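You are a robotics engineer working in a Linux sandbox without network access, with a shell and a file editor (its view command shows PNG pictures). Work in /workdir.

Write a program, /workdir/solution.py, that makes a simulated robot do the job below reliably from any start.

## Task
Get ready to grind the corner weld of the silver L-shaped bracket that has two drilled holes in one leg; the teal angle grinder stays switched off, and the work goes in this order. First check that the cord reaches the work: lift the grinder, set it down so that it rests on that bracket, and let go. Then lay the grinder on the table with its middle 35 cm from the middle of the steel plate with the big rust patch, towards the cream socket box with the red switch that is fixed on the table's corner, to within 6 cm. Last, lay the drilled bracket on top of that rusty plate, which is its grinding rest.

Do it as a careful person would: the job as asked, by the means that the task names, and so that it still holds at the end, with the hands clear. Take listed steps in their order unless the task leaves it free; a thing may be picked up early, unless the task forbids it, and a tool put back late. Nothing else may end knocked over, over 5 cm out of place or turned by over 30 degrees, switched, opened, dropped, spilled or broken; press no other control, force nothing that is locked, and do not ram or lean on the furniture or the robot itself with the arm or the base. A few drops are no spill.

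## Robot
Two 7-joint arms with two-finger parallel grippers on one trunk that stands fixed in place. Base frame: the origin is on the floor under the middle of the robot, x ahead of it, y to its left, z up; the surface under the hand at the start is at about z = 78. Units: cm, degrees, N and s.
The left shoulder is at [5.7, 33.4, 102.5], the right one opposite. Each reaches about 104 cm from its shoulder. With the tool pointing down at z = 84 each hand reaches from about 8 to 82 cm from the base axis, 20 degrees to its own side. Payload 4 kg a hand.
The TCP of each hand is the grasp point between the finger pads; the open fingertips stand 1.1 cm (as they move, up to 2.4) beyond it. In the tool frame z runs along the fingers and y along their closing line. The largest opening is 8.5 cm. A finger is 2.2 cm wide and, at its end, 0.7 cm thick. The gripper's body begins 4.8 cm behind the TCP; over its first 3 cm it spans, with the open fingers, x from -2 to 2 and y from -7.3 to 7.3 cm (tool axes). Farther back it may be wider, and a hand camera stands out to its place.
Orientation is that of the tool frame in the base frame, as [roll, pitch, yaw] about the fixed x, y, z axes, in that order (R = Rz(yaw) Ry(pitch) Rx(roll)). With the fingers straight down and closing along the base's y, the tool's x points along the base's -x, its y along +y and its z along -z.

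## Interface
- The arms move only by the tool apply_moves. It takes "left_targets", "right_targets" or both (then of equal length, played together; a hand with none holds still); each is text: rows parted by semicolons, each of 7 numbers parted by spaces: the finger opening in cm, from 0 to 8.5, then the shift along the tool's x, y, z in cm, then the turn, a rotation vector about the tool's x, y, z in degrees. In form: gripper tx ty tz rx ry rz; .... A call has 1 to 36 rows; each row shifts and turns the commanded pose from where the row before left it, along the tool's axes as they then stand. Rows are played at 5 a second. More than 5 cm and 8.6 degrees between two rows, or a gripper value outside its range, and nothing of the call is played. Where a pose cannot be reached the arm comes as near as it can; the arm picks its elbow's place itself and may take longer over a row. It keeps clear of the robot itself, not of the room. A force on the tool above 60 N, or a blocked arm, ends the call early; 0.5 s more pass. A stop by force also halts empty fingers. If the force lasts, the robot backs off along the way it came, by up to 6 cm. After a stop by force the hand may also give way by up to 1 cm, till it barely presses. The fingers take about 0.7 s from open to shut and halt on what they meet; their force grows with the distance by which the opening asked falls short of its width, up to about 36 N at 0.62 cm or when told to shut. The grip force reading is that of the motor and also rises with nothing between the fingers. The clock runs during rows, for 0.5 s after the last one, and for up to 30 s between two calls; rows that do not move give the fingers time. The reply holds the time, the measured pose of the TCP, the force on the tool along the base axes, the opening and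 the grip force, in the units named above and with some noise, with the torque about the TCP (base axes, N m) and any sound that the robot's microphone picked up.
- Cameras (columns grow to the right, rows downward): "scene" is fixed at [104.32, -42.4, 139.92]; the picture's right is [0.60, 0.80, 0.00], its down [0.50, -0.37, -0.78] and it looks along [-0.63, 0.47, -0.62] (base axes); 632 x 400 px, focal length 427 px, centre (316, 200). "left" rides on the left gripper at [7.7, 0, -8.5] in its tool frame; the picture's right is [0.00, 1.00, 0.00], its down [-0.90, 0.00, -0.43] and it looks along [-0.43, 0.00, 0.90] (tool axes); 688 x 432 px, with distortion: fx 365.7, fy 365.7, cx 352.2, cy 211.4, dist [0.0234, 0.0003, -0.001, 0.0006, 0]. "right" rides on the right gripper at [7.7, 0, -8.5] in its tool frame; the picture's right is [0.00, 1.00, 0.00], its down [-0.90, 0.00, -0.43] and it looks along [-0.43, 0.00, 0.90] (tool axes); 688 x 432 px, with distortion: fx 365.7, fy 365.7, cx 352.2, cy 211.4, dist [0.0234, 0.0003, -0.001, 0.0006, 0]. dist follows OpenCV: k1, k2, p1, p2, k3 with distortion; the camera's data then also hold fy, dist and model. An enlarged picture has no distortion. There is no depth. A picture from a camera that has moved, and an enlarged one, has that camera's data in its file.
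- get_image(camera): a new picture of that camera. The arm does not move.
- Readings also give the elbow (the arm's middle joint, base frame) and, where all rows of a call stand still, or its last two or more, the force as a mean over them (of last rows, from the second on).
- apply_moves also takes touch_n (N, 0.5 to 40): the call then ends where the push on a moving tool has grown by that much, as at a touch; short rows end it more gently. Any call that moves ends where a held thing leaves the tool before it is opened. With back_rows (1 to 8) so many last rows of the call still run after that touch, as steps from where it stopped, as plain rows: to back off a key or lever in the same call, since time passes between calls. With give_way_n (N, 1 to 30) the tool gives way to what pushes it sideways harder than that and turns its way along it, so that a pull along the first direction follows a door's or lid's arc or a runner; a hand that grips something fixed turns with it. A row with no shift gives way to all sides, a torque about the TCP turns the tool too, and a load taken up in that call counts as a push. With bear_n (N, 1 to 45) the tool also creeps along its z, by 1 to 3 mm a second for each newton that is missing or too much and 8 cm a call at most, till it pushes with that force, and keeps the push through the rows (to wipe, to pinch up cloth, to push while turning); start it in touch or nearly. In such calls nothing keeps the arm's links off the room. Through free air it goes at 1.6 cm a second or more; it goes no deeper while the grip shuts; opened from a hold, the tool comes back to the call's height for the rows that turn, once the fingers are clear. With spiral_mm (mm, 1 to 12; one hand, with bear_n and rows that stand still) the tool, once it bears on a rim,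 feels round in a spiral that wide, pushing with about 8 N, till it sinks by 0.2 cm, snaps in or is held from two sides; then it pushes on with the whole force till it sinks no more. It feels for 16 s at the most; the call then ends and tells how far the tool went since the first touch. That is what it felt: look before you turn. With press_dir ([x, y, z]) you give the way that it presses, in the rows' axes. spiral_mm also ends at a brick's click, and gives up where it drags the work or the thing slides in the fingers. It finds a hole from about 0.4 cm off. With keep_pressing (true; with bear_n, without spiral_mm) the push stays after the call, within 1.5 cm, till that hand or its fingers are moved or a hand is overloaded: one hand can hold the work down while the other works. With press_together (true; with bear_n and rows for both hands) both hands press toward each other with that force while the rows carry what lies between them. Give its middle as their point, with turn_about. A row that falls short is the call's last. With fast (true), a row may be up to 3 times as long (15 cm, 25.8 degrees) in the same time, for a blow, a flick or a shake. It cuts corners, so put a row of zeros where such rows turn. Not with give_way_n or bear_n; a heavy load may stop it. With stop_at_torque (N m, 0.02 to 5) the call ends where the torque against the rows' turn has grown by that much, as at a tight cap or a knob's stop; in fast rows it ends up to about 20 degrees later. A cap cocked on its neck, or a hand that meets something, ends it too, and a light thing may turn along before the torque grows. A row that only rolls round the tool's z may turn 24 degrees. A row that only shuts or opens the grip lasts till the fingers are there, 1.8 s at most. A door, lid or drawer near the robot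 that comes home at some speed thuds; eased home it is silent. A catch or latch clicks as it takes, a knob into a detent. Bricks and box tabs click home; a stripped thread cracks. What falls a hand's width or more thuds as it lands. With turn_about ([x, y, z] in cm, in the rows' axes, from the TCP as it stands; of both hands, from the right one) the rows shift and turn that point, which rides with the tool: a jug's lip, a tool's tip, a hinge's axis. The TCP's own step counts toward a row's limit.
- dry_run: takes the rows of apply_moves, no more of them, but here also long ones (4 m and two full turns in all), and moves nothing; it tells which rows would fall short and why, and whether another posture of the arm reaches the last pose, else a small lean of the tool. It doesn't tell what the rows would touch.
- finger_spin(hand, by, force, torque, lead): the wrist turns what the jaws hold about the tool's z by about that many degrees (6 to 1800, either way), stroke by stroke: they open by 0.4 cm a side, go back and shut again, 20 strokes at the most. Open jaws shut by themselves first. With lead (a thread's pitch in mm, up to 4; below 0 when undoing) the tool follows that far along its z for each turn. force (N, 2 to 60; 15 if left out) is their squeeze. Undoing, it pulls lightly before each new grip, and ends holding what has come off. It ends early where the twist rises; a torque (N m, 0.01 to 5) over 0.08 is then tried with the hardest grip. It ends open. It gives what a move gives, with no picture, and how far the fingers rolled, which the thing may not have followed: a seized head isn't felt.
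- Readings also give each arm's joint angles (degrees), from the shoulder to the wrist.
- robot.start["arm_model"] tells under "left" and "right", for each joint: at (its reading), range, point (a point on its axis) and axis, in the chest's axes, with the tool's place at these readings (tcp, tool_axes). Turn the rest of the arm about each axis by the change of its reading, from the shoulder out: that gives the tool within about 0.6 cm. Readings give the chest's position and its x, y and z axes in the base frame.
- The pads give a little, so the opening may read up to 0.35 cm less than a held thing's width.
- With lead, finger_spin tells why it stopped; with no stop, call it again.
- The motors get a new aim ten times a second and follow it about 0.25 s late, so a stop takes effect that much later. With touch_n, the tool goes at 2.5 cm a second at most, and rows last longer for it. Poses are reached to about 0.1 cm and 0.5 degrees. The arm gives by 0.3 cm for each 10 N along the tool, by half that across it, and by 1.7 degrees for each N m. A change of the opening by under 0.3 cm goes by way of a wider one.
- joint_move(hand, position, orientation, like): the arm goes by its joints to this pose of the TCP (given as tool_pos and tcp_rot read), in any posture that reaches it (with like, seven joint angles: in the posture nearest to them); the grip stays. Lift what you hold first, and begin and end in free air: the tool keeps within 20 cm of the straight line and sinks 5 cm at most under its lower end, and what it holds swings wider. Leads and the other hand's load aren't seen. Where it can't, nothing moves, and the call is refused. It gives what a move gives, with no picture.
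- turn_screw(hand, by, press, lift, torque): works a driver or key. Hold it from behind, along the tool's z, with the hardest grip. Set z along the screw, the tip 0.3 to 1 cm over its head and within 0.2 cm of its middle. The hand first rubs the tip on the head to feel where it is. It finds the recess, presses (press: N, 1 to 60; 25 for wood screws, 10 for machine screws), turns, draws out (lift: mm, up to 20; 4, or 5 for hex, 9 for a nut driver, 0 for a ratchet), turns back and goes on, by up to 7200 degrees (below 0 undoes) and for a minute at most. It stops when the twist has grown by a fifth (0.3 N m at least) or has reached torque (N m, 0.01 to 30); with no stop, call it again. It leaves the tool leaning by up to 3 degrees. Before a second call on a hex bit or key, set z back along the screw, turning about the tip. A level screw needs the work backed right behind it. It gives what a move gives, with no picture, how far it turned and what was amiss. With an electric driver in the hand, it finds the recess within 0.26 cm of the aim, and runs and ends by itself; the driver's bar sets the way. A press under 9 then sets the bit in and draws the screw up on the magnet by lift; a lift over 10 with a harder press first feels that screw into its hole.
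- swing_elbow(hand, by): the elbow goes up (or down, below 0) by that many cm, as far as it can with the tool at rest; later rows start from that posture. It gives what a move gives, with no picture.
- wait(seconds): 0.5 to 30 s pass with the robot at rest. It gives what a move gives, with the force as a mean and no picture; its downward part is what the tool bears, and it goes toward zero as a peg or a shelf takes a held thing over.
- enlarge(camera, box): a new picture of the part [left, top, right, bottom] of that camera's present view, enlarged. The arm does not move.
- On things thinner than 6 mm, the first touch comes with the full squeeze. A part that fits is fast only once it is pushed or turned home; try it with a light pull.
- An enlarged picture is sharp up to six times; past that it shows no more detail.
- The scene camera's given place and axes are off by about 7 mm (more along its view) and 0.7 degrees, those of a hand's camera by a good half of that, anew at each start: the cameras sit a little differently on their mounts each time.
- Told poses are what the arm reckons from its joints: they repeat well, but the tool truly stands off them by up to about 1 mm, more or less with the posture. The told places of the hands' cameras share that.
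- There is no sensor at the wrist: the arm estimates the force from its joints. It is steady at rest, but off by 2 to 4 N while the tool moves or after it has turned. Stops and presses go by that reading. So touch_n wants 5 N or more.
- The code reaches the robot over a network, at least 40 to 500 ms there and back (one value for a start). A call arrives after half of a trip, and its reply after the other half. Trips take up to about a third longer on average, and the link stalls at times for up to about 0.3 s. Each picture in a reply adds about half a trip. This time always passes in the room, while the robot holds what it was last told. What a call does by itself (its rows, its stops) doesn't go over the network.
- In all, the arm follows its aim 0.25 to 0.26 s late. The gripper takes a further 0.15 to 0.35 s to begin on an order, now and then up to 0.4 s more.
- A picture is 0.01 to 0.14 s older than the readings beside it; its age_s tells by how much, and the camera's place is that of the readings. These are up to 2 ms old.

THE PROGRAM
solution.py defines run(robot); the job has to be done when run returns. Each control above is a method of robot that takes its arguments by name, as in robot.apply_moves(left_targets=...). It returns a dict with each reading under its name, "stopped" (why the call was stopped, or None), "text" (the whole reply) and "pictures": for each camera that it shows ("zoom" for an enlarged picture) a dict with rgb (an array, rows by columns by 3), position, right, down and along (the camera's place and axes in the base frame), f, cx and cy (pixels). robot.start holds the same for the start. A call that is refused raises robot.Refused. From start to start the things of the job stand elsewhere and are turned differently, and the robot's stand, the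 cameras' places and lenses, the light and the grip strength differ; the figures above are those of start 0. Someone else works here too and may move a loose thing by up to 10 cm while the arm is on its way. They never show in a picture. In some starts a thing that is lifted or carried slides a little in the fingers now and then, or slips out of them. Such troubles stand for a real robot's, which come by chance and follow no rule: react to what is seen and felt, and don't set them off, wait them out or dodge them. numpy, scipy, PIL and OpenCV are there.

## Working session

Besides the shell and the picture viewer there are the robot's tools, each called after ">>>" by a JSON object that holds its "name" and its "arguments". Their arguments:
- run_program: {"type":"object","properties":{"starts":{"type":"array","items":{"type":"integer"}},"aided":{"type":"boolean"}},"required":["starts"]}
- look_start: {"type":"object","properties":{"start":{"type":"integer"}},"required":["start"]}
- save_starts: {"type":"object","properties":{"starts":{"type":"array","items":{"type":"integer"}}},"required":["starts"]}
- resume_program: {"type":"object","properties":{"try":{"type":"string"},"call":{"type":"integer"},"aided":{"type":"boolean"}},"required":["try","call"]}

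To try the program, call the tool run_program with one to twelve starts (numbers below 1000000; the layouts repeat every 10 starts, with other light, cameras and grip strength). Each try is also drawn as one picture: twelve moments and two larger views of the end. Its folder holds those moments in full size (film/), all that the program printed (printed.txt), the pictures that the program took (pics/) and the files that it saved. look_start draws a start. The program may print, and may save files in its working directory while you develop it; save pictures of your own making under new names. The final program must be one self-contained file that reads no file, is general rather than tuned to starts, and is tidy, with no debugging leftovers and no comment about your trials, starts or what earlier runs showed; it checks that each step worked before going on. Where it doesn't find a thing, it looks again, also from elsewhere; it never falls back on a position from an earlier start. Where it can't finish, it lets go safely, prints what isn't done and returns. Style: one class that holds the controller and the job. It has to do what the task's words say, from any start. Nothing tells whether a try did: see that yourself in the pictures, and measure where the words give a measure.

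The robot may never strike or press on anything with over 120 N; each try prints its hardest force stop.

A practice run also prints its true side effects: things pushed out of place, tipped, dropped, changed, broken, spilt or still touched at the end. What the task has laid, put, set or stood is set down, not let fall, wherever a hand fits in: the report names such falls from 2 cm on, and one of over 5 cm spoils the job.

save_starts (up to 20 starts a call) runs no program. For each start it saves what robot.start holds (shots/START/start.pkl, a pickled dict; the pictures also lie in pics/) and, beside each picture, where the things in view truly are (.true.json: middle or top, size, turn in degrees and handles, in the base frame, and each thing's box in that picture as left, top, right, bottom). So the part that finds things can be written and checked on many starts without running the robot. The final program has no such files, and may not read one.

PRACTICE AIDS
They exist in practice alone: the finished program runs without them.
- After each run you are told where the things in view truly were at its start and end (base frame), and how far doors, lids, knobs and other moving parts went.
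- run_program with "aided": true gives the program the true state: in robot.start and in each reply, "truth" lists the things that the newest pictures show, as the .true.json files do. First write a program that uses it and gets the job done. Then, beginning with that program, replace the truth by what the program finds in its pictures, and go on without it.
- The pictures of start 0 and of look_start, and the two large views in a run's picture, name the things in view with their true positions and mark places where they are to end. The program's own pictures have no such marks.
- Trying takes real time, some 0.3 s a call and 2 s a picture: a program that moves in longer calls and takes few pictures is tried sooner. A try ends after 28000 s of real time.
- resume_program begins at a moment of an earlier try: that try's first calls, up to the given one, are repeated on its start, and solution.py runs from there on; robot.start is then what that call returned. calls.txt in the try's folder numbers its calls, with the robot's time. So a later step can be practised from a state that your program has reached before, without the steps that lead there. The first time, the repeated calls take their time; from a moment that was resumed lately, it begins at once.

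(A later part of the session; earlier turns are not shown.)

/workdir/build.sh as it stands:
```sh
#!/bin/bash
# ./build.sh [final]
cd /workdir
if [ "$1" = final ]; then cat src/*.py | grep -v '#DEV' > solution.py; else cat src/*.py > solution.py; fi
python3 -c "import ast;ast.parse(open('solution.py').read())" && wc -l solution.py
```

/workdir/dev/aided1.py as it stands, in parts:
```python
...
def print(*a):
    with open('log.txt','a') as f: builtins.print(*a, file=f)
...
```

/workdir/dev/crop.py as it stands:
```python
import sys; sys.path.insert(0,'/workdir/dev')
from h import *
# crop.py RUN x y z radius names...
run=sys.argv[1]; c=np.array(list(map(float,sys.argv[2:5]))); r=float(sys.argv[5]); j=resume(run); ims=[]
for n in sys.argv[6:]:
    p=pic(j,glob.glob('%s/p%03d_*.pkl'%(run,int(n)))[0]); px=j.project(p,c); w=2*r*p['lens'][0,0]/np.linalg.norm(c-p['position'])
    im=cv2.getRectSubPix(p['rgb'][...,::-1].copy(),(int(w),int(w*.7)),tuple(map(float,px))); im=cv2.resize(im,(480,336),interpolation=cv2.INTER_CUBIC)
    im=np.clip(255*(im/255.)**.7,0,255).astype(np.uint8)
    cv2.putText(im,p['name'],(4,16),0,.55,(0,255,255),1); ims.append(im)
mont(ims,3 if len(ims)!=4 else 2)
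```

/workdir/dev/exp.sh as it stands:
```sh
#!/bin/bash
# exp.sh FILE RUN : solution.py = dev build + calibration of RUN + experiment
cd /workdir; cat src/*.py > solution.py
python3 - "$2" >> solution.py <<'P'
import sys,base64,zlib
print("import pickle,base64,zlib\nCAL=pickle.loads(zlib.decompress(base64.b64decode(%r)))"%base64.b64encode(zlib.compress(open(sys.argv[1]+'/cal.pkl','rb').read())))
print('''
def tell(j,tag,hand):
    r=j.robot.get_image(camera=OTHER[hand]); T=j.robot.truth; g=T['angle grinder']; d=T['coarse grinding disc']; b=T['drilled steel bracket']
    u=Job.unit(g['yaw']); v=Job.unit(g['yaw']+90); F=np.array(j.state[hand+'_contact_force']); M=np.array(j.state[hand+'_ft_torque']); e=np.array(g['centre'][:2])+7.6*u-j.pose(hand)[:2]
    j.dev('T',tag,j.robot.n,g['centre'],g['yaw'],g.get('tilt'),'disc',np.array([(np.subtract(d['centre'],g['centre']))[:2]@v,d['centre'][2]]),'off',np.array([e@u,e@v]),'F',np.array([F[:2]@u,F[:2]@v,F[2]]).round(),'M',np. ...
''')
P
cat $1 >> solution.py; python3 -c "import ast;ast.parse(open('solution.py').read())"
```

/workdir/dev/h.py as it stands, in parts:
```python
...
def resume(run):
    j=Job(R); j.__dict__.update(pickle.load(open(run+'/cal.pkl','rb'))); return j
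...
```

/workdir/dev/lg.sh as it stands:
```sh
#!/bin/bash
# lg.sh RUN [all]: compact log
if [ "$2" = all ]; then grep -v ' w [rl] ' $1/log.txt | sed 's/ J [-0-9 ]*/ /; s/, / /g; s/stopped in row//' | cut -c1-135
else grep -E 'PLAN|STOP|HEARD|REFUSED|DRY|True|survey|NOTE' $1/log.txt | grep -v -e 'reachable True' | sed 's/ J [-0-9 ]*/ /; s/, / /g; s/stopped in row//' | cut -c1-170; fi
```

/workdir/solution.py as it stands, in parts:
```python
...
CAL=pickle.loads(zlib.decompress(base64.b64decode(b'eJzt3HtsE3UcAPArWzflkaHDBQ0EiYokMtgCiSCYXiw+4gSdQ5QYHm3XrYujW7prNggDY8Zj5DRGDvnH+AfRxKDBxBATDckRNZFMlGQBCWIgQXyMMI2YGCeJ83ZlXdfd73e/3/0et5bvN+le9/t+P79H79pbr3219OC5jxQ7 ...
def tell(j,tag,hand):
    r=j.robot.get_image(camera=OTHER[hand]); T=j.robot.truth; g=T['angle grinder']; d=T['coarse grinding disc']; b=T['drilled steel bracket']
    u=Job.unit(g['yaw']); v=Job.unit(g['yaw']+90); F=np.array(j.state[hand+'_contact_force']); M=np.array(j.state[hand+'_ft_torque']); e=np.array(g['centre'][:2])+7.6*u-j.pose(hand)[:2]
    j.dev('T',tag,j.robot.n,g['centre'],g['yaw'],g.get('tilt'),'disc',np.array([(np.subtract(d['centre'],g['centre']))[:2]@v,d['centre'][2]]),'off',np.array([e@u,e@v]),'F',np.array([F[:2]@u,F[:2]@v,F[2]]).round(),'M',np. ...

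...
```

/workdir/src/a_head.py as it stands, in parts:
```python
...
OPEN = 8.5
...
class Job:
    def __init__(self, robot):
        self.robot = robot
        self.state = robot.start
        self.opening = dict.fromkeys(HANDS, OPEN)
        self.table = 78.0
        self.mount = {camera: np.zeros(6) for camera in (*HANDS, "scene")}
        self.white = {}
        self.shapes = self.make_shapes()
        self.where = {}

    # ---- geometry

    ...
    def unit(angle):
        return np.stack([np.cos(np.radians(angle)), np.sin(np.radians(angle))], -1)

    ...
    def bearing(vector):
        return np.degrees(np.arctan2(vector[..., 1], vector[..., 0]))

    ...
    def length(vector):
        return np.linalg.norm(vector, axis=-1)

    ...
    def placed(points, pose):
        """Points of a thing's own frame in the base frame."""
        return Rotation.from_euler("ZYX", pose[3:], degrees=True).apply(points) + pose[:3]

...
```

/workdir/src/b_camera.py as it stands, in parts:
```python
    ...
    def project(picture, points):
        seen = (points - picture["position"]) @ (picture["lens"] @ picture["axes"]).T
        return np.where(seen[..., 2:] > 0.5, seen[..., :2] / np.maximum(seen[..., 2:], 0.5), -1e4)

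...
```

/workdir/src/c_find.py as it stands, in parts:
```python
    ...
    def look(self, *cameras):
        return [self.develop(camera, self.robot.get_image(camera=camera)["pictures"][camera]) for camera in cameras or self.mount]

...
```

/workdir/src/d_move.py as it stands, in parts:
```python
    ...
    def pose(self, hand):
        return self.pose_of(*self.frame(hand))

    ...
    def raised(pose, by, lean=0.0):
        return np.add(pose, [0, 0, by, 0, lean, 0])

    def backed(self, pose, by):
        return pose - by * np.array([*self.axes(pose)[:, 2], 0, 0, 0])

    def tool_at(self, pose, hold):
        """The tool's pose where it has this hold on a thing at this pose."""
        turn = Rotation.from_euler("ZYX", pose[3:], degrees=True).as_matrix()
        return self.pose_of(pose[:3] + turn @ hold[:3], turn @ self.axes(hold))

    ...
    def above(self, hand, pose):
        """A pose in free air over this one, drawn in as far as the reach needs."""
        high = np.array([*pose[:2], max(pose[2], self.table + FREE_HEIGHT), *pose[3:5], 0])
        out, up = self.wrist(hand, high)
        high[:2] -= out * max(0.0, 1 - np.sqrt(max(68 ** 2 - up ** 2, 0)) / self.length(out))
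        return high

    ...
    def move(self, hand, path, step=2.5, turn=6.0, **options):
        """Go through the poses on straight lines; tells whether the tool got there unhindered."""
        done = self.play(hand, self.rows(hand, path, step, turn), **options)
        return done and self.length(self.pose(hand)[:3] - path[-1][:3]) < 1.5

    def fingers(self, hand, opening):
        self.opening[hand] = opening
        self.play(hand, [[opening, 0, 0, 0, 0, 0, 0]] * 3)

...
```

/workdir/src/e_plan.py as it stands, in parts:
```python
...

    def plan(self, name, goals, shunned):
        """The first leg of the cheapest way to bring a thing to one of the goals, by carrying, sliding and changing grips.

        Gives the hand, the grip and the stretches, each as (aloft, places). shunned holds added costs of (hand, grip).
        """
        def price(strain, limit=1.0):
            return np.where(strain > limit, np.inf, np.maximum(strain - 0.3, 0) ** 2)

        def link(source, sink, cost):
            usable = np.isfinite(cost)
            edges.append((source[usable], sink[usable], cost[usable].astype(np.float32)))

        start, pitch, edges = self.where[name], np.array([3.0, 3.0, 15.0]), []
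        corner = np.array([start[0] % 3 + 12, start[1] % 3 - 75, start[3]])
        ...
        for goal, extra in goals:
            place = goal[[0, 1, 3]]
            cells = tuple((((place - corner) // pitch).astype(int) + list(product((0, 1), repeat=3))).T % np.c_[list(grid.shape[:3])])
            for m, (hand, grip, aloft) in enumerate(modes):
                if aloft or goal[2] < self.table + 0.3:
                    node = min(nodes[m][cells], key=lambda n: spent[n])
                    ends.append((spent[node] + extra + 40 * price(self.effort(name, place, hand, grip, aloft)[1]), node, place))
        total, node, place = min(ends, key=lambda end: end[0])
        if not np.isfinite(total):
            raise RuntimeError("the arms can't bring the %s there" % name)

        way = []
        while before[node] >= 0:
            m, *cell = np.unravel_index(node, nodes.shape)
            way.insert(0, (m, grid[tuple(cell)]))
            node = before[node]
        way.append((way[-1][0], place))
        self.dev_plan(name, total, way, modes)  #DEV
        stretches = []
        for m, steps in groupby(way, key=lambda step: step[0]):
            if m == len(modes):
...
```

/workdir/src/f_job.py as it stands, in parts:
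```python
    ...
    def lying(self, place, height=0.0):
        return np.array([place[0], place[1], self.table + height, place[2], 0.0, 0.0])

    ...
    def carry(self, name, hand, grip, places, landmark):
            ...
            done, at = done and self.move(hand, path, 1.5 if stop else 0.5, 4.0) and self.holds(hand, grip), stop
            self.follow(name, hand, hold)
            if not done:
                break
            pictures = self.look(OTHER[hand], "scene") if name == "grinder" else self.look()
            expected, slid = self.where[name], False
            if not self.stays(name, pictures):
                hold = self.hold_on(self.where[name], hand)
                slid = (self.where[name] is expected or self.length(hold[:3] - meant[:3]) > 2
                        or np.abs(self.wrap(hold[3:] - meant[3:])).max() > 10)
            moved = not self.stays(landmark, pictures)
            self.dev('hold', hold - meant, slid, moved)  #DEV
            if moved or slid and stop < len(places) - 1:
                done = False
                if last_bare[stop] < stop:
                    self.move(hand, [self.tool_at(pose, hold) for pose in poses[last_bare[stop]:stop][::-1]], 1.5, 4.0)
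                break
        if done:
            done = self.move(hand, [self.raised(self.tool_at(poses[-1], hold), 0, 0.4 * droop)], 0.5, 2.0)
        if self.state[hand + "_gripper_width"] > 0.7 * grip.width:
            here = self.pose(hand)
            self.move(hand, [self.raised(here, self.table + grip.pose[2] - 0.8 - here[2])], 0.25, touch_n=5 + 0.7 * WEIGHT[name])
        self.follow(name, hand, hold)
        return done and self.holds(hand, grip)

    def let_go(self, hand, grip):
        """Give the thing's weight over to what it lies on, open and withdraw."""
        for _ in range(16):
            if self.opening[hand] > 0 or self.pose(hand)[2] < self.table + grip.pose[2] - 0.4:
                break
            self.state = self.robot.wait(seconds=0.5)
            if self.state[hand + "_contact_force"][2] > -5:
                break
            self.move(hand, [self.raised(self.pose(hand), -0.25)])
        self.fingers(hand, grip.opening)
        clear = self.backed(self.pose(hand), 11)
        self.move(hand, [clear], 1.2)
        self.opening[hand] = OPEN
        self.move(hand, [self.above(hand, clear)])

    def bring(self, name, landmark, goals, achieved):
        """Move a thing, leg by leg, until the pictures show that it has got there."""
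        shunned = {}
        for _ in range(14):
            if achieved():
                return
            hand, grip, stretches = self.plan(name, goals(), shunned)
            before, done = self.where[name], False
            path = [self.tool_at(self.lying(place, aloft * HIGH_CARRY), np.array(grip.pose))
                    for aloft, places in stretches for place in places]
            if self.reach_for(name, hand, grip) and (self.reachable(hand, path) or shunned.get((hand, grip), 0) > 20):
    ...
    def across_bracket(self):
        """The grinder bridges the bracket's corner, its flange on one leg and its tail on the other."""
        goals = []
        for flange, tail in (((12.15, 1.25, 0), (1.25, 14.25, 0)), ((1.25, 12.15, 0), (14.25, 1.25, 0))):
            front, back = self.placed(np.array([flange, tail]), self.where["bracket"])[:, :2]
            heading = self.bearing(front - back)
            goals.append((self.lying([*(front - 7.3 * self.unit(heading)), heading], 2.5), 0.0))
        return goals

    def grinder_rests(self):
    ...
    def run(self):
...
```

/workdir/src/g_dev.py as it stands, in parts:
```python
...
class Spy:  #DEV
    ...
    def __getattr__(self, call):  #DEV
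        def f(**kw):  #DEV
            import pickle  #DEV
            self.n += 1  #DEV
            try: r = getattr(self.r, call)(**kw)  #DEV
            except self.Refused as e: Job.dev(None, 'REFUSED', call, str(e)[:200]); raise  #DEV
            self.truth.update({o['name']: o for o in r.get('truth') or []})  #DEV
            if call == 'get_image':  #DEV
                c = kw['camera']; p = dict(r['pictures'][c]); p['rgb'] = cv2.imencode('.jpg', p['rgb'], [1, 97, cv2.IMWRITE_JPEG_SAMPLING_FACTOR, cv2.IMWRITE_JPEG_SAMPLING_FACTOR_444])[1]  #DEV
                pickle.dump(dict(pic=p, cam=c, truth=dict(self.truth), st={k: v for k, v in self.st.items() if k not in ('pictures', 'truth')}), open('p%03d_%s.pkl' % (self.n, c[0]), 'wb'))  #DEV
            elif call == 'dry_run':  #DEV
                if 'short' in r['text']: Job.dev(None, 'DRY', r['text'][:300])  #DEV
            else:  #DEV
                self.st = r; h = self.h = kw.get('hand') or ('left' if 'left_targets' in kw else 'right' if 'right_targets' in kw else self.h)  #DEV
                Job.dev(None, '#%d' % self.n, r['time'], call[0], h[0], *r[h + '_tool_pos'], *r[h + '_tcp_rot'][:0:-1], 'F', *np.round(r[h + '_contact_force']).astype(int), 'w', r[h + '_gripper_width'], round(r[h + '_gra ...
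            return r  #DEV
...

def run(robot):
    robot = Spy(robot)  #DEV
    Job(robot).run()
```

```bash
cd /workdir && python3 - <<'E'
def sub(f,a,b):
    s=open(f).read(); assert s.count(a)==1,(f,a,s.count(a)); open(f,'w').write(s.replace(a,b))
f='src/f_job.py'
sub(f,'''        self.fingers(hand, grip.opening)
        clear = self.backed(self.pose(hand), 11)
        self.move(hand, [clear], 1.2)
        self.opening[hand] = OPEN
        self.move(hand, [self.above(hand, clear)])
''','''        self.fingers(hand, grip.opening)
        self.withdraw(hand, grip)

    def withdraw(self, hand, grip):
        """Step back from the disc, whose rim can hook on the open gripper, and rise while feeling that nothing comes along."""
        low = self.pose(hand)
        for _ in range(3):
            low[:2] -= 1.1 * grip.lifts * self.unit(low[3])
            self.move(hand, [low], 0.5)
            if self.move(hand, [self.backed(low, 4)], 0.4, touch_n=8):
                break
            self.move(hand, [low], 0.5)
        self.move(hand, [self.backed(low, 11)], 1.2)
        self.opening[hand] = OPEN
        self.move(hand, [self.above(hand, self.backed(low, 11))])
''')
sub(f,'''self.raised(self.tool_at(poses[-1], hold), 0, 0.4 * droop)''','''self.raised(self.tool_at(poses[-1], hold), 0, droop)''')
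sub(f,'''self.length(hold[:3] - meant[:3]) > 2''','''self.length(hold[:3] - meant[:3]) > 1.6''')
sub(f,'''        goals = []
        for flange, tail in (((12.15, 1.25, 0), (1.25, 14.25, 0)), ((1.25, 12.15, 0), (14.25, 1.25, 0))):
            front, back = self.placed(np.array([flange, tail]), self.where["bracket"])[:, :2]
            heading = self.bearing(front - back)
            goals.append((self.lying([*(front - 7.3 * self.unit(heading)), heading], 2.5), 0.0))
        return goals
''','''        goals, flange, tail = [], 6.9, -8.1
        for legs, (crossing, extra) in product(((0, 1), (1, 0)), ((46, 3), (54, 0), (63, 6))):
            rests = (flange - tail) * self.unit(crossing)[:, None] * np.eye(3)[list(legs)] + [1.25, 1.25, 0]
            front, back = self.placed(rests, self.where["bracket"])[:, :2]
            heading = self.bearing(front - back)
            goals.append((self.lying([*(front - flange * self.unit(heading)), heading], 2.5), extra))
        return goals
''')
f='src/e_plan.py'
sub(f,'''    def plan(self, name, goals, shunned):''','''    def plan(self, name, goals, shunned, slack=0.0):''')
sub(f,'''shunned holds added costs of (hand, grip).
''','''shunned holds added costs of (hand, grip).
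        Where there is no way, it plans again with less margin to the arm's limits.
''')
sub(f,'''strain > limit, np.inf''','''strain > limit + slack, np.inf''')
sub(f,'''        if not np.isfinite(total):
            raise RuntimeError("the arms can't bring the %s there" % name)
''','''        if not np.isfinite(total):
            if slack > 0.5:
                raise RuntimeError("the arms can't bring the %s there" % name)
            return self.plan(name, goals, shunned, slack + 0.3)
''')
sub('src/a_head.py','''        self.where = {}
''','''        self.where = {}
        self.box = self.extent = self.clutter = None
''')
sub('src/g_dev.py',"elif call == 'dry_run':  #DEV","elif call == 'enlarge': pass  #DEV\n            elif call == 'dry_run':  #DEV")
sub('src/g_dev.py',"\ndef run(robot):","\n\ndef run(robot):")
E
tail -c 300 src/f_job.py | cat -A | tail -3
cat > dev/tplan.py <<'E'
import sys; sys.path.insert(0,'/workdir/dev')
from h import *
from multiprocessing import Pool
runs=['018_start201','018_start203','018_start206','018_start208','017_start102','017_start109','017_start100','017_start24']
def one(k):
    rng=np.random.default_rng(k); run=runs[k%len(runs)]; j=resume('runs/'+run); out=[]
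    Job.dev=lambda self,*a: out.append(' '.join(str(round(v)) if isinstance(v,float) else str(v) for v in a[2:]))
    op=Job.plan
    def plan(self,n,g,s,slack=0.):
        if slack: out.append('SLACK')
        return op(self,n,g,s,slack)
    Job.plan=plan
    j.where['grinder'][[0,1,3]]=rng.uniform([30,-48,-180],[80,-15,180])
    n=('bracket','plate')[k//8%2]; d=rng.uniform(5,10)*Job.unit(rng.uniform(0,360))
    if n=='bracket': d[0]=abs(d[0])
    j.where[n][:2]+=d; j.where[n][3]+=rng.uniform(-20,20)
    s='%s g%s %s%s'%(run[9:],j.where['grinder'][[0,1,3]].round(),n[0],d.round())
    try:
        for name,goals in (('grinder',j.across_bracket),('grinder',j.at_spot),('bracket',j.on_plate)):
            G=goals(); j.plan(name,G,{}); pl=np.array(eval(out[-1].split('>')[-1]))
            j.where[name]=min(G,key=lambda g:np.abs(g[0][[0,1,3]]-pl).sum())[0]
    except RuntimeError as e: out.append('FAIL '+str(e))
    Job.plan=op
    return s+' '+' ; '.join(o if o[0] in 'SF' else o.split()[0]+'/%d'%(o.count('|')+1) for o in out)
if __name__=='__main__':
    with Pool(4) as p:
        for r in p.imap(one,range(int(sys.argv[1]))): print(r)
E
nproc; time python3 dev/tplan.py 48
```

```text
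                steps = [step for step, done in zip(steps, (self.grinder_laid(4.0), self.bracket_laid())) if not done]$
            print("Stopped: %s. Not done: %s." % (trouble, "; ".join(steps) or "the last check"))$
$
2
201 g[  62.  -39. -165.] b[ 2. -5.] 137/2 ; 94/2 ; 39/1
203 g[  56.  -17. -128.] b[4. 9.] 83/1 ; 103/2 ; 42/1
206 g[ 43. -38. 113.] b[ 4. -3.] 80/1 ; 90/1 ; 40/1
208 g[ 34. -40. 108.] b[7. 4.] 90/2 ; 102/2 ; 43/1
102 g[ 77. -31. 171.] b[ 4. -3.] 121/2 ; 121/2 ; 42/1
109 g[ 70. -21.   6.] b[6. 2.] 92/2 ; 113/2 ; 42/1
100 g[ 57. -37. -47.] b[ 7. -1.] 85/2 ; 83/1 ; 41/1
24 g[ 61. -18.  99.] b[2. 6.] 92/2 ; 104/2 ; 41/1
201 g[ 46. -15. -65.] p[ 6. -7.] 72/1 ; 105/2 ; 42/1
203 g[ 74. -39.  37.] p[-2. -9.] 102/2 ; 100/2 ; 43/1
206 g[ 78. -41. 118.] p[-6. -0.] 153/2 ; 109/2 ; 40/1
208 g[ 36. -32.  37.] p[3. 4.] 118/2 ; 103/2 ; 42/1
102 g[  43.  -17. -112.] p[-3.  5.] 56/1 ; 116/2 ; 40/1
109 g[ 73. -20. 112.] p[6. 3.] 135/2 ; 121/2 ; 48/1
100 g[ 72. -36.  73.] p[-6. -7.] 93/1 ; 84/1 ; 41/1
24 g[ 65. -21. -56.] p[-5. -2.] 73/1 ; 99/2 ; 39/1
201 g[  58.  -34. -146.] b[ 5. -5.] 91/2 ; 98/2 ; 41/1
203 g[ 72. -43.  21.] b[1. 7.] 112/2 ; 102/2 ; 41/1
206 g[ 50. -24. -79.] b[ 5. -1.] 77/1 ; 100/2 ; 40/1
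208 g[ 51. -17. -81.] b[2. 5.] 72/1 ; 109/2 ; 41/1
102 g[  44.  -33. -136.] b[6. 4.] 86/2 ; 126/2 ; 51/1
109 g[ 69. -28.  76.] b[ 4. -4.] 95/2 ; 112/2 ; 39/1
100 g[  48.  -41. -148.] b[8. 2.] 88/2 ; 82/1 ; 41/1
24 g[  65.  -27. -134.] b[ 3. -5.] 106/2 ; 100/2 ; 39/1
201 g[ 47. -35.  27.] p[-7. -3.] 95/2 ; 82/1 ; 42/1
203 g[  38.  -48. -102.] p[7. 0.] 87/2 ; 101/2 ; 41/1
206 g[  55.  -40. -156.] p[ 3. -8.] 96/2 ; 112/2 ; 42/1
208 g[  65.  -38. -136.] p[ 6. -3.] 170/2 ; 108/2 ; 42/1
102 g[ 73. -19.  96.] p[5. 2.] 102/2 ; 125/2 ; 54/1
109 g[ 33. -31.   7.] p[4. 5.] 590/2 ; 118/2 ; 42/1
100 g[  42.  -34. -147.] p[ 2. -8.] 89/1 ; 89/1 ; 42/1
24 g[ 75. -46.  62.] p[-3. -7.] 132/2 ; 102/2 ; 40/1
201 g[ 38. -29. -44.] b[ 3. -6.] 75/1 ; 82/1 ; 39/1
203 g[ 52. -29. 147.] b[ 5. -3.] 88/2 ; 98/2 ; 40/1
206 g[ 30. -19. -93.] b[8. 1.] 55/1 ; 103/2 ; 40/1
208 g[ 47. -33. 157.] b[8. 6.] 99/2 ; 103/2 ; 44/1
102 g[ 39. -35. 142.] b[ 3. -6.] 95/2 ; 124/2 ; 41/1
109 g[  65.  -26. -155.] b[4. 8.] 112/2 ; 117/2 ; 44/1
100 g[ 54. -40.  79.] b[ 7. -3.] 88/2 ; 98/1 ; 42/1
24 g[  55.  -30. -131.] b[ 6. -3.] 86/2 ; 101/2 ; 39/1
201 g[ 66. -25. 159.] p[-2. -5.] 128/2 ; 101/2 ; 42/1
203 g[  78.  -23. -135.] p[ 5. -7.] 117/2 ; 104/2 ; 41/1
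206 g[ 69. -34. 129.] p[7. 5.] 133/2 ; 117/2 ; 46/1
208 g[  63.  -47. -173.] p[-8. -5.] 483/2 ; 105/2 ; 41/1
102 g[ 36. -39. -34.] p[5. 8.] 211/2 ; 122/2 ; 52/1
109 g[ 59. -31.  95.] p[-9. -1.] 88/2 ; 104/2 ; 45/1
100 g[ 75. -45. -82.] p[ 7. -3.] 265/1 ; 91/1 ; 41/1
24 g[ 67. -23. -13.] p[ 5. -1.] 89/2 ; 115/2 ; 41/1
real	1m22.325s
user	2m35.029s
sys	0m6.478s
```

```bash
cd /workdir && ./build.sh
```

```text
974 solution.py
```

>>> {"name": "run_program", "arguments": {"starts": [201,208,17,8,304,300,302,309], "aided": true}}

```text
start 201: the program ran to its end; ended at 410 s after 199 calls; force stops 0; side effects: none; picture: runs/025_start201/film.png
truly, at the start (base frame, cm): angle grinder middle [79.5, -20.0, 81.3], turned 177.0 degrees; drilled steel bracket middle [33.5, 15.0, 79.3], turned -83.0 degrees; work table top [60.0, 10.0, 78.0], turned -90.0 degrees; rusty base plate middle [57.1, 17.4, 78.4], turned -90.0 degrees; fine grinding disc middle [50.0, -50.0, 78.9], turned -90.0 degrees; steel bracket middle [50.7, 44.1, 79.3], turned -83.0 degrees; coarse grinding disc middle [68.1, -19.4, 86.3], turned 177.0 degrees
truly, at the end (base frame, cm): angle grinder middle [73.1, -13.7, 81.3], turned 80.0 degrees; drilled steel bracket middle [60.7, 13.0, 80.0], turned 0.0 degrees; work table top [60.0, 10.0, 78.0], turned -90.0 degrees; rusty base plate middle [57.1, 17.4, 78.4], turned -90.0 degrees; steel bracket middle [50.7, 44.1, 79.3], turned -83.0 degrees; fine grinding disc middle [50.0, -50.0, 78.9], turned -90.0 degrees; weld spatter middle [38.0, 40.9, 78.1], turned -130.0 degrees; steel bracket middle [52.0, 68.9, 79.3], turned -70.0 degrees
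truly, parts that move: grinder switch slides from 0 (shut) to 10 (open) mm: -0 at the start, -0 to -0 on the way, 0 at the end; socket switch turns from -10 (shut) to 10 (open) degrees: 10 at the start, 10 to 10 on the way, 10 at the end
The job is done.

start 208: the program ran to its end; ended at 374 s after 195 calls; force stops 0; side effects: none; picture: runs/025_start208/film.png
truly, at the start (base frame, cm): angle grinder middle [28.7, -29.3, 81.3], turned 84.0 degrees; drilled steel bracket middle [33.5, 15.0, 79.3], turned -83.0 degrees; work table top [60.0, 10.0, 78.0], turned -90.0 degrees; rusty base plate middle [57.5, 8.8, 78.4], turned -90.0 degrees; coarse grinding disc middle [30.0, -17.9, 86.3], turned 84.0 degrees; grinder switch middle [32.3, -27.5, 81.0], slid to -0.0 (shut 0.0, open 1.0); fine grinding disc middle [50.0, -50.0, 78.9], turned -90.0 degrees; weld spatter middle [38.0, 40.9, 78.1], turned -130.0 degrees; fibre sanding disc middle [73.2, -48.2, 78.2], turned -60.0 degrees; fibre sanding disc middle [74.0, -49.1, 78.4], turned -20.0 degrees; steel bracket middle [50.7, 44.1, 79.3], turned -83.0 degrees
truly, at the end (base frame, cm): angle grinder middle [74.5, -20.8, 81.3], turned 44.0 degrees; drilled steel bracket middle [61.2, 4.6, 80.0], turned 0.0 degrees; work table top [60.0, 10.0, 78.0], turned -90.0 degrees; rusty base plate middle [57.5, 8.8, 78.4], turned -90.0 degrees; steel bracket middle [50.7, 44.1, 79.3], turned -83.0 degrees; fine grinding disc middle [50.0, -50.0, 78.9], turned -90.0 degrees; weld spatter middle [38.0, 40.9, 78.1], turned -130.0 degrees; steel bracket middle [52.0, 68.9, 79.3], turned -70.0 degrees
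truly, parts that move: grinder switch slides from 0 (shut) to 10 (open) mm: -0 at the start, -0 to -0 on the way, -0 at the end; socket switch turns from -10 (shut) to 10 (open) degrees: 10 at the start, 10 to 10 on the way, 10 at the end; spindle lock button slides from 0 (shut) to 4 (open) mm: -0 at the start, -0 to -0 on the way, -0 at the end
The job is done.

start 17: the program ran to its end; ended at 397 s after 239 calls; force stops 0; side effects: none; picture: runs/025_start17/film.png
truly, at the start (base frame, cm): angle grinder middle [64.9, -21.3, 81.3], turned 82.0 degrees; drilled steel bracket middle [38.5, 10.0, 79.3], turned -83.0 degrees; work table top [65.0, 5.0, 78.0], turned -90.0 degrees; rusty base plate middle [67.3, 9.8, 78.4], turned -90.0 degrees; coarse grinding disc middle [66.4, -10.0, 86.3], turned 82.0 degrees; grinder switch middle [68.5, -19.6, 81.0], slid to -0.0 (shut 0.0, open 1.0); weld spatter middle [42.9, 35.9, 78.1], turned -130.0 degrees; steel bracket middle [55.7, 39.1, 79.3], turned -83.0 degrees; fine grinding disc middle [55.0, -55.0, 78.9], turned -90.0 degrees; weld spatter middle [41.1, 48.5, 78.1], turned -170.0 degrees
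truly, at the end (base frame, cm): angle grinder middle [81.8, -21.5, 81.3], turned 0.0 degrees; drilled steel bracket middle [71.1, 5.6, 80.0], turned 0.0 degrees; work table top [65.0, 5.0, 78.0], turned -90.0 degrees; rusty base plate middle [67.3, 9.8, 78.4], turned -90.0 degrees; steel bracket middle [55.7, 39.1, 79.3], turned -83.0 degrees; weld spatter middle [42.9, 35.9, 78.1], turned -130.0 degrees; fine grinding disc middle [55.0, -55.0, 78.9], turned -90.0 degrees; steel bracket middle [56.9, 63.9, 79.3], turned -70.0 degrees
truly, parts that move: grinder switch slides from 0 (shut) to 10 (open) mm: -0 at the start, -0 to -0 on the way, -0 at the end
The job is done.

start 8: the program ran to its end; ended at 426 s after 199 calls; force stops 0; side effects: none; picture: runs/025_start8/film.png
truly, at the start (base frame, cm): angle grinder middle [28.7, -29.3, 81.3], turned 84.0 degrees; drilled steel bracket middle [33.5, 15.0, 79.3], turned -83.0 degrees; work table top [60.0, 10.0, 78.0], turned -90.0 degrees; rusty base plate middle [57.5, 8.8, 78.4], turned -90.0 degrees; coarse grinding disc middle [30.0, -17.9, 86.3], turned 84.0 degrees; grinder switch middle [32.3, -27.5, 81.0], slid to -0.0 (shut 0.0, open 1.0); steel bracket middle [50.7, 44.1, 79.3], turned -83.0 degrees; fine grinding disc middle [50.0, -50.0, 78.9], turned -90.0 degrees; fibre sanding disc middle [73.2, -48.2, 78.2], turned -60.0 degrees
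truly, at the end (base frame, cm): angle grinder middle [74.9, -20.8, 81.3], turned 47.0 degrees; drilled steel bracket middle [61.1, 4.3, 80.0], turned 0.0 degrees; work table top [60.0, 10.0, 78.0], turned -90.0 degrees; rusty base plate middle [57.5, 8.8, 78.4], turned -90.0 degrees; steel bracket middle [50.7, 44.1, 79.3], turned -83.0 degrees; fine grinding disc middle [50.0, -50.0, 78.9], turned -90.0 degrees; weld spatter middle [38.0, 40.9, 78.1], turned -130.0 degrees; steel bracket middle [52.0, 68.9, 79.3], turned -70.0 degrees
truly, parts that move: grinder switch slides from 0 (shut) to 10 (open) mm: -0 at the start, -0 to -0 on the way, -0 at the end; socket switch turns from -10 (shut) to 10 (open) degrees: 10 at the start, 10 to 10 on the way, 10 at the end; spindle lock button slides from 0 (shut) to 4 (open) mm: -0 at the start, -0 to -0 on the way, -0 at the end
The job is done.

start 304: the program ran to its end; ended at 391 s after 205 calls; force stops 0; side effects: none; picture: runs/025_start304/film.png
truly, at the start (base frame, cm): angle grinder middle [65.0, -21.6, 81.3], turned 70.0 degrees; drilled steel bracket middle [43.5, 10.0, 79.3], turned -83.0 degrees; work table top [70.0, 5.0, 78.0], turned -90.0 degrees; rusty base plate middle [64.6, 12.7, 78.4], turned -90.0 degrees; weld spatter middle [48.0, 35.9, 78.1], turned -130.0 degrees; steel bracket middle [60.7, 39.1, 79.3], turned -83.0 degrees; coarse grinding disc middle [68.9, -10.8, 86.3], turned 70.0 degrees; weld spatter middle [46.1, 48.5, 78.1], turned -170.0 degrees; grinder switch middle [68.9, -20.6, 81.0], slid to -0.0 (shut 0.0, open 1.0); spindle lock button middle [67.9, -11.0, 78.8], slid to -0.0 (shut 0.0, open 0.4)
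truly, at the end (base frame, cm): angle grinder middle [81.4, -18.1, 81.3], turned -1.0 degrees; drilled steel bracket middle [68.5, 8.4, 79.9], turned 0.0 degrees; work table top [70.0, 5.0, 78.0], turned -90.0 degrees; rusty base plate middle [64.6, 12.7, 78.4], turned -90.0 degrees; steel bracket middle [60.7, 39.1, 79.3], turned -83.0 degrees; weld spatter middle [48.0, 35.9, 78.1], turned -130.0 degrees; fine grinding disc middle [60.0, -55.0, 78.9], turned -90.0 degrees; steel bracket middle [62.0, 63.9, 79.3], turned -70.0 degrees
truly, parts that move: grinder switch slides from 0 (shut) to 10 (open) mm: -0 at the start, -0 to -0 on the way, -0 at the end; spindle lock button slides from 0 (shut) to 4 (open) mm: -0 at the start, -0 to -0 on the way, -0 at the end
The job is done.

start 300: the program ran to its end; ended at 278 s after 138 calls; force stops 0; side effects: none; picture: runs/025_start300/film.png
truly, at the start (base frame, cm): angle grinder middle [66.9, -15.7, 81.3], turned -82.0 degrees; drilled steel bracket middle [33.5, 10.0, 79.3], turned -83.0 degrees; work table top [60.0, 5.0, 78.0], turned -90.0 degrees; rusty base plate middle [57.3, 18.1, 78.4], turned -90.0 degrees; coarse grinding disc middle [68.5, -27.0, 86.3], turned -82.0 degrees; grinder switch middle [63.9, -18.3, 81.0], slid to -0.0 (shut 0.0, open 1.0); weld spatter middle [38.0, 35.9, 78.1], turned -130.0 degrees; steel bracket middle [50.7, 39.1, 79.3], turned -83.0 degrees; fine grinding disc middle [50.0, -55.0, 78.9], turned -90.0 degrees; weld spatter middle [36.1, 48.5, 78.1], turned -170.0 degrees
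truly, at the end (base frame, cm): angle grinder middle [72.0, -13.7, 81.3], turned -27.0 degrees; drilled steel bracket middle [61.0, 13.6, 79.9], turned 0.0 degrees; work table top [60.0, 5.0, 78.0], turned -90.0 degrees; rusty base plate middle [57.3, 18.1, 78.4], turned -90.0 degrees; steel bracket middle [50.7, 39.1, 79.3], turned -83.0 degrees; fine grinding disc middle [50.0, -55.0, 78.9], turned -90.0 degrees; weld spatter middle [38.0, 35.9, 78.1], turned -130.0 degrees; steel bracket middle [52.0, 63.9, 79.3], turned -70.0 degrees
truly, parts that move: grinder switch slides from 0 (shut) to 10 (open) mm: -0 at the start, -0 to -0 on the way, -0 at the end
The job is done.

start 302: the program ran to its end; ended at 526 s after 259 calls; force stops 0; side effects: none; picture: runs/025_start302/film.png
truly, at the start (base frame, cm): angle grinder middle [64.1, -23.1, 81.3], turned 141.0 degrees; drilled steel bracket middle [43.5, 10.0, 79.3], turned -83.0 degrees; work table top [70.0, 5.0, 78.0], turned -90.0 degrees; rusty base plate middle [75.3, 7.2, 78.4], turned -90.0 degrees; weld spatter middle [48.0, 35.9, 78.1], turned -130.0 degrees; coarse grinding disc middle [55.3, -15.9, 86.3], turned 141.0 degrees; steel bracket middle [60.7, 39.1, 79.3], turned -83.0 degrees; grinder switch middle [64.5, -19.2, 81.0], slid to -0.0 (shut 0.0, open 1.0); weld spatter middle [46.1, 48.5, 78.1], turned -170.0 degrees; fine grinding disc middle [60.0, -55.0, 78.9], turned -90.0 degrees
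truly, at the end (base frame, cm): angle grinder middle [89.4, -25.0, 81.3], turned 0.0 degrees; drilled steel bracket middle [79.4, 2.0, 79.9], turned 1.0 degrees; work table top [70.0, 5.0, 78.0], turned -90.0 degrees; rusty base plate middle [75.3, 7.2, 78.4], turned -90.0 degrees; steel bracket middle [60.7, 39.1, 79.3], turned -83.0 degrees; weld spatter middle [48.0, 35.9, 78.1], turned -130.0 degrees; fine grinding disc middle [60.0, -55.0, 78.9], turned -90.0 degrees; steel bracket middle [62.0, 63.9, 79.3], turned -70.0 degrees
truly, parts that move: grinder switch slides from 0 (shut) to 10 (open) mm: -0 at the start, -0 to -0 on the way, -0 at the end
The job is done.

start 309: the program ran to its end; ended at 343 s after 183 calls; force stops 0; side effects: none; picture: runs/025_start309/film.png
truly, at the start (base frame, cm): angle grinder middle [65.0, -33.1, 81.3], turned -156.0 degrees; drilled steel bracket middle [43.5, 10.0, 79.3], turned -83.0 degrees; work table top [70.0, 5.0, 78.0], turned -90.0 degrees; rusty base plate middle [68.8, 5.3, 78.4], turned -90.0 degrees; coarse grinding disc middle [54.6, -37.8, 86.3], turned -156.0 degrees; grinder switch middle [61.6, -31.0, 81.0], slid to -0.0 (shut 0.0, open 1.0); weld spatter middle [48.0, 35.9, 78.1], turned -130.0 degrees; fine grinding disc middle [60.0, -55.0, 78.9], turned -90.0 degrees; steel bracket middle [60.7, 39.1, 79.3], turned -83.0 degrees
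truly, at the end (base frame, cm): angle grinder middle [85.8, -25.4, 81.3], turned 0.0 degrees; drilled steel bracket middle [72.5, 1.1, 80.0], turned 0.0 degrees; work table top [70.0, 5.0, 78.0], turned -90.0 degrees; rusty base plate middle [68.8, 5.3, 78.4], turned -90.0 degrees; steel bracket middle [60.7, 39.1, 79.3], turned -83.0 degrees; weld spatter middle [48.0, 35.9, 78.1], turned -130.0 degrees; fine grinding disc middle [60.0, -55.0, 78.9], turned -90.0 degrees; steel bracket middle [62.0, 63.9, 79.3], turned -70.0 degrees
truly, parts that move: grinder switch slides from 0 (shut) to 10 (open) mm: -0 at the start, -0 to -0 on the way, -0 at the end
The job is done.
```

```bash
cd /workdir; cat > dev/ev.sh <<'E'
#!/bin/bash
# ev.sh NNN : events only
for d in /workdir/runs/$1_*; do echo "== ${d##*_} legs $(grep -c PLAN $d/log.txt)"; grep -E 'HEARD|REFUSED|DRY|True|NOTE|w 8\..*STOP|w 6\.0. 0 .*STOP' $d/log.txt | sed 's/ J [-0-9 ]*/ /; s/, / /g; s/stopped in row//; s/ (\(left\|right\) hand): the.*//' | cut -c1-150; done
E
chmod +x dev/ev.sh; dev/ev.sh 025
```

```text
== start17 legs 6
NOTE changed grinder [0.09 0.5 -2.39 0.27 -0.51 0.46]
hold [-0.48 -0.1 2.32 -0.27 -0.51 -0.46] True False
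NOTE leg failed
#155 268.6 a l 48.89 -6.57 81.03 -28.5 -33.0 F -2 -1 -1 w 8.51 0 STOP  3
== start201 legs 5
== start208 legs 5
== start300 legs 3
NOTE changed grinder [0.76 -0.2 -0.77 -0.89 -5.12 0.58]
== start302 legs 7
NOTE changed bracket [0.12 -0.24 -0.4 -7.43 -1.29 0.59]
hold [0.0 0.0 0.0 0.0 0.0 0.0] False True
NOTE leg failed
NOTE changed plate [0.22 -0.92 -0.53 0.12 -0.83 -1.43]
hold [0.0 0.0 0.0 0.0 0.0 0.0] False True
NOTE leg failed
NOTE changed bracket [0.01 -0.06 -1.25 -0.57 -2.76 -1.35]
NOTE changed plate [-0.23 0.92 0.51 -0.11 0.67 0.97]
== start304 legs 5
#70 164.4 a l 54.2 -6.52 81.87 -20.1 -36.0 F -2 1 0 w 8.53 0 STOP  23
== start309 legs 5
NOTE changed grinder [0.5 -0.23 -0.55 0.0 -3.63 0.41]
== start8 legs 5
NOTE changed grinder [0.41 2.16 -2.69 -7.46 -0.28 0.43]
hold [-1.99 -0.02 2.65 7.46 -0.31 -0.43] True False
```

```bash
cd /workdir && dev/lg.sh runs/025_start302 all | grep -B17 -A3 'changed bracket .0.12' | grep -v 'stays plate'; echo ....; dev/lg.sh runs/025_start302 all | grep -B7 -A4 'changed plate .0.22'; echo ....;  dev/lg.sh runs/025_start302 all | grep -B3 -A9 'changed bracket .0.01'; echo 8....; dev/lg.sh runs/025_start8 all | grep -B7 -A10 'NOTE changed'; echo 17...; dev/lg.sh runs/025_start17 all | grep -B6 -A4 '^#155'
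```

```text
  stays bracket 0.95 220.8
#67 170.5 a l 45.89 -5.14 91.04 -9.3 -36.2 F -4 -1 4 w 8.52 0 
  find grinder [45.43 -5.04 77.9 -9.29 0.08 0.06] 0.91/51 err [-0.07 -0.04 -0.1 -0.29]
#70 172.9 a l 47.69 -5.41 88.72 -9.5 -35.4 F -6 1 2 w 8.52 0 
#71 178.3 a l 52.93 -6.25 81.44 -9.1 -36.5 F 0 -1 1 w 8.52 0 
  stays grinder 0.92 76.8
#74 181.0 a l 52.94 -6.2 81.49 -9.0 -36.3 F 2 2 1 w 7.6 33 
#75 182.9 a l 52.8 -6.34 82.83 -9.4 -34.9 F -4 -2 -18 w 7.6 33 
#76 185.7 a l 52.88 -6.01 85.79 -9.1 -32.1 F -1 0 -20 w 7.6 33 
  stays grinder 0.91 81.0
  stays bracket 0.99 109.2
hold [0.0 0.0 0.0 0.0 0.0 0.0] False False
#79 191.4 a l 55.12 10.39 85.75 -28.6 -32.5 F 0 -1 -18 w 7.6 32 
  stays grinder 0.9 82.8
  stays bracket 0.26 102.6
  find bracket [54.81 20.67 77.52 179.11 -0.91 0.42] 0.88/112 err [-0.57 -0.04 -0.48 1.11]
NOTE changed bracket [0.12 -0.24 -0.4 -7.43 -1.29 0.59]
hold [0.0 0.0 0.0 0.0 0.0 0.0] False True
#82 197.3 a l 52.66 -6.04 85.85 -10.1 -33.4 F 1 0 -17 w 7.6 33 
#83 202.6 a l 52.77 -6.09 81.44 -10.1 -33.2 F 1 2 -1 w 7.6 33 
....
  stays bracket 0.93 136.2
  stays plate 0.87 125.4
hold [0.0 0.0 0.0 0.0 0.0 0.0] False False
#208 436.5 a r 70.57 7.04 85.43 90.2 -38.1 F 1 0 -8 w 2.48 33 
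  stays bracket 0.88 119.4
  stays plate 0.7 96.0
  find plate [75.47 6.19 77.39 90.15 -1.01 -1.0] 0.85/104 err [0.17 -1.01 -0.61 0.15]
NOTE changed plate [0.22 -0.92 -0.53 0.12 -0.83 -1.43]
hold [0.0 0.0 0.0 0.0 0.0 0.0] False True
#212 443.0 a r 48.8 15.82 85.27 29.4 -38.5 F 4 -1 -6 w 2.48 33 
#213 447.9 a r 48.81 15.76 81.24 28.9 -38.1 F 0 -2 -3 w 2.48 32 STOP  20 (right hand): the forc 
#215 451.1 a r 48.83 15.76 81.23 28.9 -38.2 F 0 -2 0 w 6.04 0 
....
#241 500.0 a l 70.63 6.19 85.14 -89.9 -37.9 F -3 1 -4 w 2.48 33 
  stays bracket 0.48 110.4
  find bracket [69.39 14.14 80.97 -90.65 -2.66 -1.58] 0.94/116 err [-0.18 -0.38 -0.53 0.35]
NOTE changed bracket [0.01 -0.06 -1.25 -0.57 -2.76 -1.35]
  stays plate 0.71 105.0
hold [0.12 -0.03 0.9 0.58 -2.74 1.37] False False
#245 502.8 a l 70.75 6.04 86.25 -89.8 -35.3 F -1 1 -4 w 2.48 33 
#246 507.3 a l 70.65 6.16 82.59 -89.9 -34.8 F 0 -1 -3 w 2.52 33 STOP  18 (left hand): the force 
#248 510.5 a l 70.7 6.02 82.61 -89.7 -35.2 F 0 1 0 w 6.04 0 
#249 511.9 a l 70.7 7.13 82.6 -89.8 -35.2 F 3 0 0 w 6.08 0 
#250 514.9 a l 70.59 9.45 85.92 -89.8 -35.2 F 0 -1 -1 w 6.08 0 
#251 516.9 a l 70.25 13.47 91.54 -89.8 -35.2 F -2 0 -1 w 6.04 0 
#252 518.6 a l 69.44 13.47 101.99 -88.4 -35.3 F -1 -1 -1 w 8.52 0 
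8....
#135 305.4 a r 36.07 9.5 84.25 103.6 -32.0 F 0 0 -18 w 7.6 45 
  stays grinder 1.0 51.0
  stays plate 1.0 115.2
hold [0.0 0.0 0.0 0.0 0.0 0.0] False False
#138 313.5 a r 65.7 -12.1 84.07 58.3 -32.7 F -2 0 -8 w 7.81 44 
  stays grinder 0.15 70.8
  find grinder [62.11 -16.42 78.02 50.73 0.02 0.26] 0.91/95 err [0.01 -0.12 0.02 -0.27]
NOTE changed grinder [0.41 2.16 -2.69 -7.46 -0.28 0.43]
  stays plate 0.98 87.6
hold [-1.99 -0.02 2.65 7.46 -0.31 -0.43] True False
#141 316.8 a r 64.81 -14.14 85.89 66.1 -35.7 F 0 1 -17 w 7.81 44 
#142 320.4 a r 65.01 -14.02 84.02 65.9 -35.7 F -2 1 -10 w 7.81 44 STOP  14 (right hand): the forc 
#143 327.2 a r 78.77 -16.78 84.04 57.6 -35.6 F -5 0 -13 w 7.81 44 
#145 329.5 a r 78.84 -16.77 84.04 57.5 -35.7 F -6 0 -10 w 7.81 44 
#147 331.8 a r 78.84 -16.79 84.04 57.7 -35.9 F -3 0 -8 w 7.81 44 
#149 334.1 a r 78.86 -16.81 84.03 57.6 -35.9 F -6 0 -5 w 7.81 44 
#151 336.4 a r 78.87 -16.81 84.03 57.6 -36.0 F -6 0 -3 w 7.81 44 
#153 340.7 a r 78.74 -16.92 84.08 56.5 -35.5 F -1 0 -2 w 8.51 0 
17...
#146 252.9 a l 49.95 -7.21 85.72 -28.7 -36.1 F -1 0 -20 w 7.59 22 
#147 258.2 a l 49.89 -7.15 81.37 -28.5 -34.1 F 0 -2 -11 w 7.59 22 STOP  22 (left hand): the force 
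#149 260.1 a l 49.9 -7.28 81.34 -28.8 -34.7 F -2 1 -6 w 7.59 22 
#151 262.0 a l 49.92 -7.27 81.34 -28.7 -34.9 F -4 0 -3 w 7.59 23 
#153 266.3 a l 49.67 -7.02 81.12 -28.4 -33.3 F -1 -1 2 w 8.51 0 
#154 267.4 a l 49.25 -6.79 81.06 -28.4 -33.2 F 6 -4 7 w 8.51 0 
#155 268.6 a l 48.89 -6.57 81.03 -28.5 -33.0 F -2 -1 -1 w 8.51 0 STOP  3 (left hand): the force  
#156 270.1 a l 48.78 -6.61 81.14 -28.4 -33.1 F -1 0 -1 w 8.51 0 
#157 271.3 a l 47.73 -5.9 81.12 -28.4 -33.7 F 0 -1 -1 w 8.51 0 
#158 273.8 a l 45.83 -5.02 84.54 -28.4 -33.1 F -1 0 -2 w 8.51 0 
#159 275.6 a l 42.38 -3.12 90.32 -28.4 -33.1 F -3 2 0 w 8.51 0 
```

```bash
cd /workdir && grep -E '^#(7[1-9]|8[0-3]) ' runs/025_start302/log.txt | cut -c1-130; python3 dev/crop.py runs/025_start302 44 12 82 22 77 80 81; cat runs/025_start302/calls.txt | sed -n 78,79p | cut -c1-200
```

```text
#71 178.3 a l 52.93 -6.25 81.44 -9.1 -36.5 F 0 -1 1 w 8.52 0 J 70 47 28 104 38 8 -82  
#74 181.0 a l 52.94 -6.2 81.49 -9.0 -36.3 F 2 2 1 w 7.6 33 J 70 46 28 104 38 8 -81  
#75 182.9 a l 52.8 -6.34 82.83 -9.4 -34.9 F -4 -2 -18 w 7.6 33 J 66 44 23 102 37 12 -78  
#76 185.7 a l 52.88 -6.01 85.79 -9.1 -32.1 F -1 0 -20 w 7.6 33 J 59 39 14 99 35 21 -71  
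#79 191.4 a l 55.12 10.39 85.75 -28.6 -32.5 F 0 -1 -18 w 7.6 32 J 20 30 -4 118 43 -2 -38  
#82 197.3 a l 52.66 -6.04 85.85 -10.1 -33.4 F 1 0 -17 w 7.6 33 J 68 40 27 101 14 16 -54  
#83 202.6 a l 52.77 -6.09 81.44 -10.1 -33.2 F 1 2 -1 w 7.6 33 J 68 46 28 102 13 10 -54  
78 186.4 s get_image
79 191.4 s apply_moves
```

View /tmp/a.png

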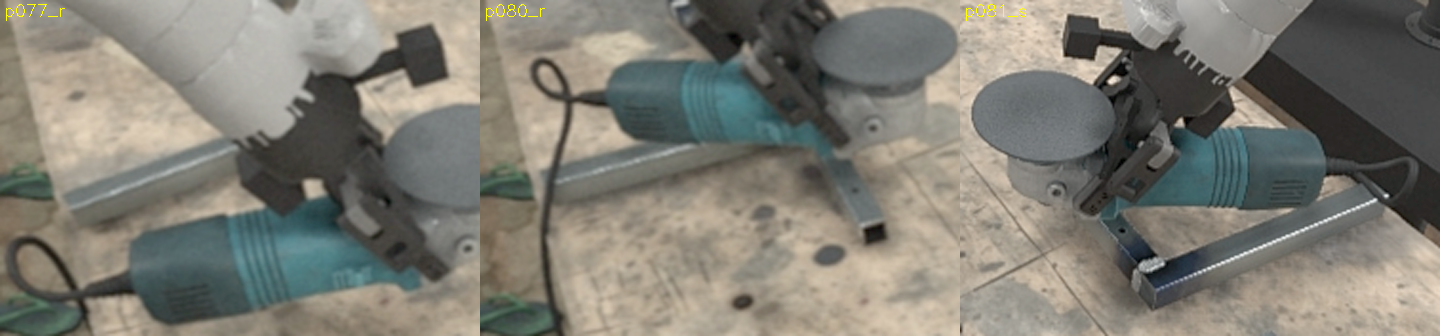

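```bash
cd /workdir && cat > /tmp/e1.py <<'E'
def zoom(j,cam,c,r,tag):
    p=j.look(cam)[0]; px=j.project(p,c); w=r*p['lens'][0,0]/j.length(c-p['position'])
    z=j.robot.enlarge(camera=cam,box=[int(max(v,0)) for v in (px[0]-w,px[1]-w*.7,px[0]+w,px[1]+w*.7)])['pictures']['zoom']['rgb']
    cv2.imwrite('z_%s_%s.png'%(tag,cam),cv2.resize(z[...,::-1],(480,336)))
def run(robot):
    j=Job(Spy(robot)); j.__dict__.update(CAL); h='left'; j.robot.h=h; j.opening[h]=0
    a=j.pose(h); b=np.array([55.12,10.39,85.75,-28.6,33,0]); a[4]=33
    for up in (4,0):
        j.move(h,[j.raised(a,up)],.5); tell(j,'a%d'%up,h)
        if up: j.move(h,[j.raised(b,up)],1.,4.); tell(j,'b%d'%up,h); zoom(j,'scene',np.array([33,17,82.]),14,'b%d'%up)
        else:
            for f in (.3,.5,.6,.7,.8,.9,1):
                j.move(h,[a+f*(b-a)],1.,4.); tell(j,'f%.1f'%f,h)
            zoom(j,'scene',np.array([33,17,82.]),14,'c')
        j.move(h,[j.raised(a,up)],1.,4.); tell(j,'back%d'%up,h)
E
dev/exp.sh /tmp/e1.py runs/025_start302
```

```text
(no output)
```

>>> {"name": "resume_program", "arguments": {"try": "025_start302", "call": 76, "aided": true}}

```text
start 302: the program ran to its end; ended at 221 s after 28 calls; force stops 0; side effects: grinder is still touched; grinder/cap is still touched; picture: runs/026_start302/film.png
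truly, at the start (base frame, cm): angle grinder middle [64.1, -23.1, 81.3], turned 141.0 degrees; drilled steel bracket middle [43.5, 10.0, 79.3], turned -83.0 degrees; work table top [70.0, 5.0, 78.0], turned -90.0 degrees; rusty base plate middle [75.3, 7.2, 78.4], turned -90.0 degrees; weld spatter middle [48.0, 35.9, 78.1], turned -130.0 degrees; coarse grinding disc middle [55.3, -15.9, 86.3], turned 141.0 degrees; steel bracket middle [60.7, 39.1, 79.3], turned -83.0 degrees; grinder switch middle [64.5, -19.2, 81.0], slid to -0.0 (shut 0.0, open 1.0); weld spatter middle [46.1, 48.5, 78.1], turned -170.0 degrees; fine grinding disc middle [60.0, -55.0, 78.9], turned -90.0 degrees
truly, at the end (base frame, cm): angle grinder middle [45.3, -4.7, 85.6], turned -10.0 degrees; drilled steel bracket middle [43.0, 10.7, 79.3], turned -87.0 degrees; work table top [70.0, 5.0, 78.0], turned -90.0 degrees; rusty base plate middle [75.3, 7.2, 78.4], turned -90.0 degrees; grinder switch middle [46.9, -8.4, 85.2], slid to -0.0 (shut 0.0, open 1.0); coarse grinding disc middle [56.6, -6.7, 90.3], turned -10.0 degrees; fine grinding disc middle [60.0, -55.0, 78.9], turned -90.0 degrees; weld spatter middle [48.0, 35.9, 78.1], turned -130.0 degrees
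truly, parts that move: grinder switch slides from 0 (shut) to 10 (open) mm: -0 at the start, -0 to -0 on the way, -0 at the end
```

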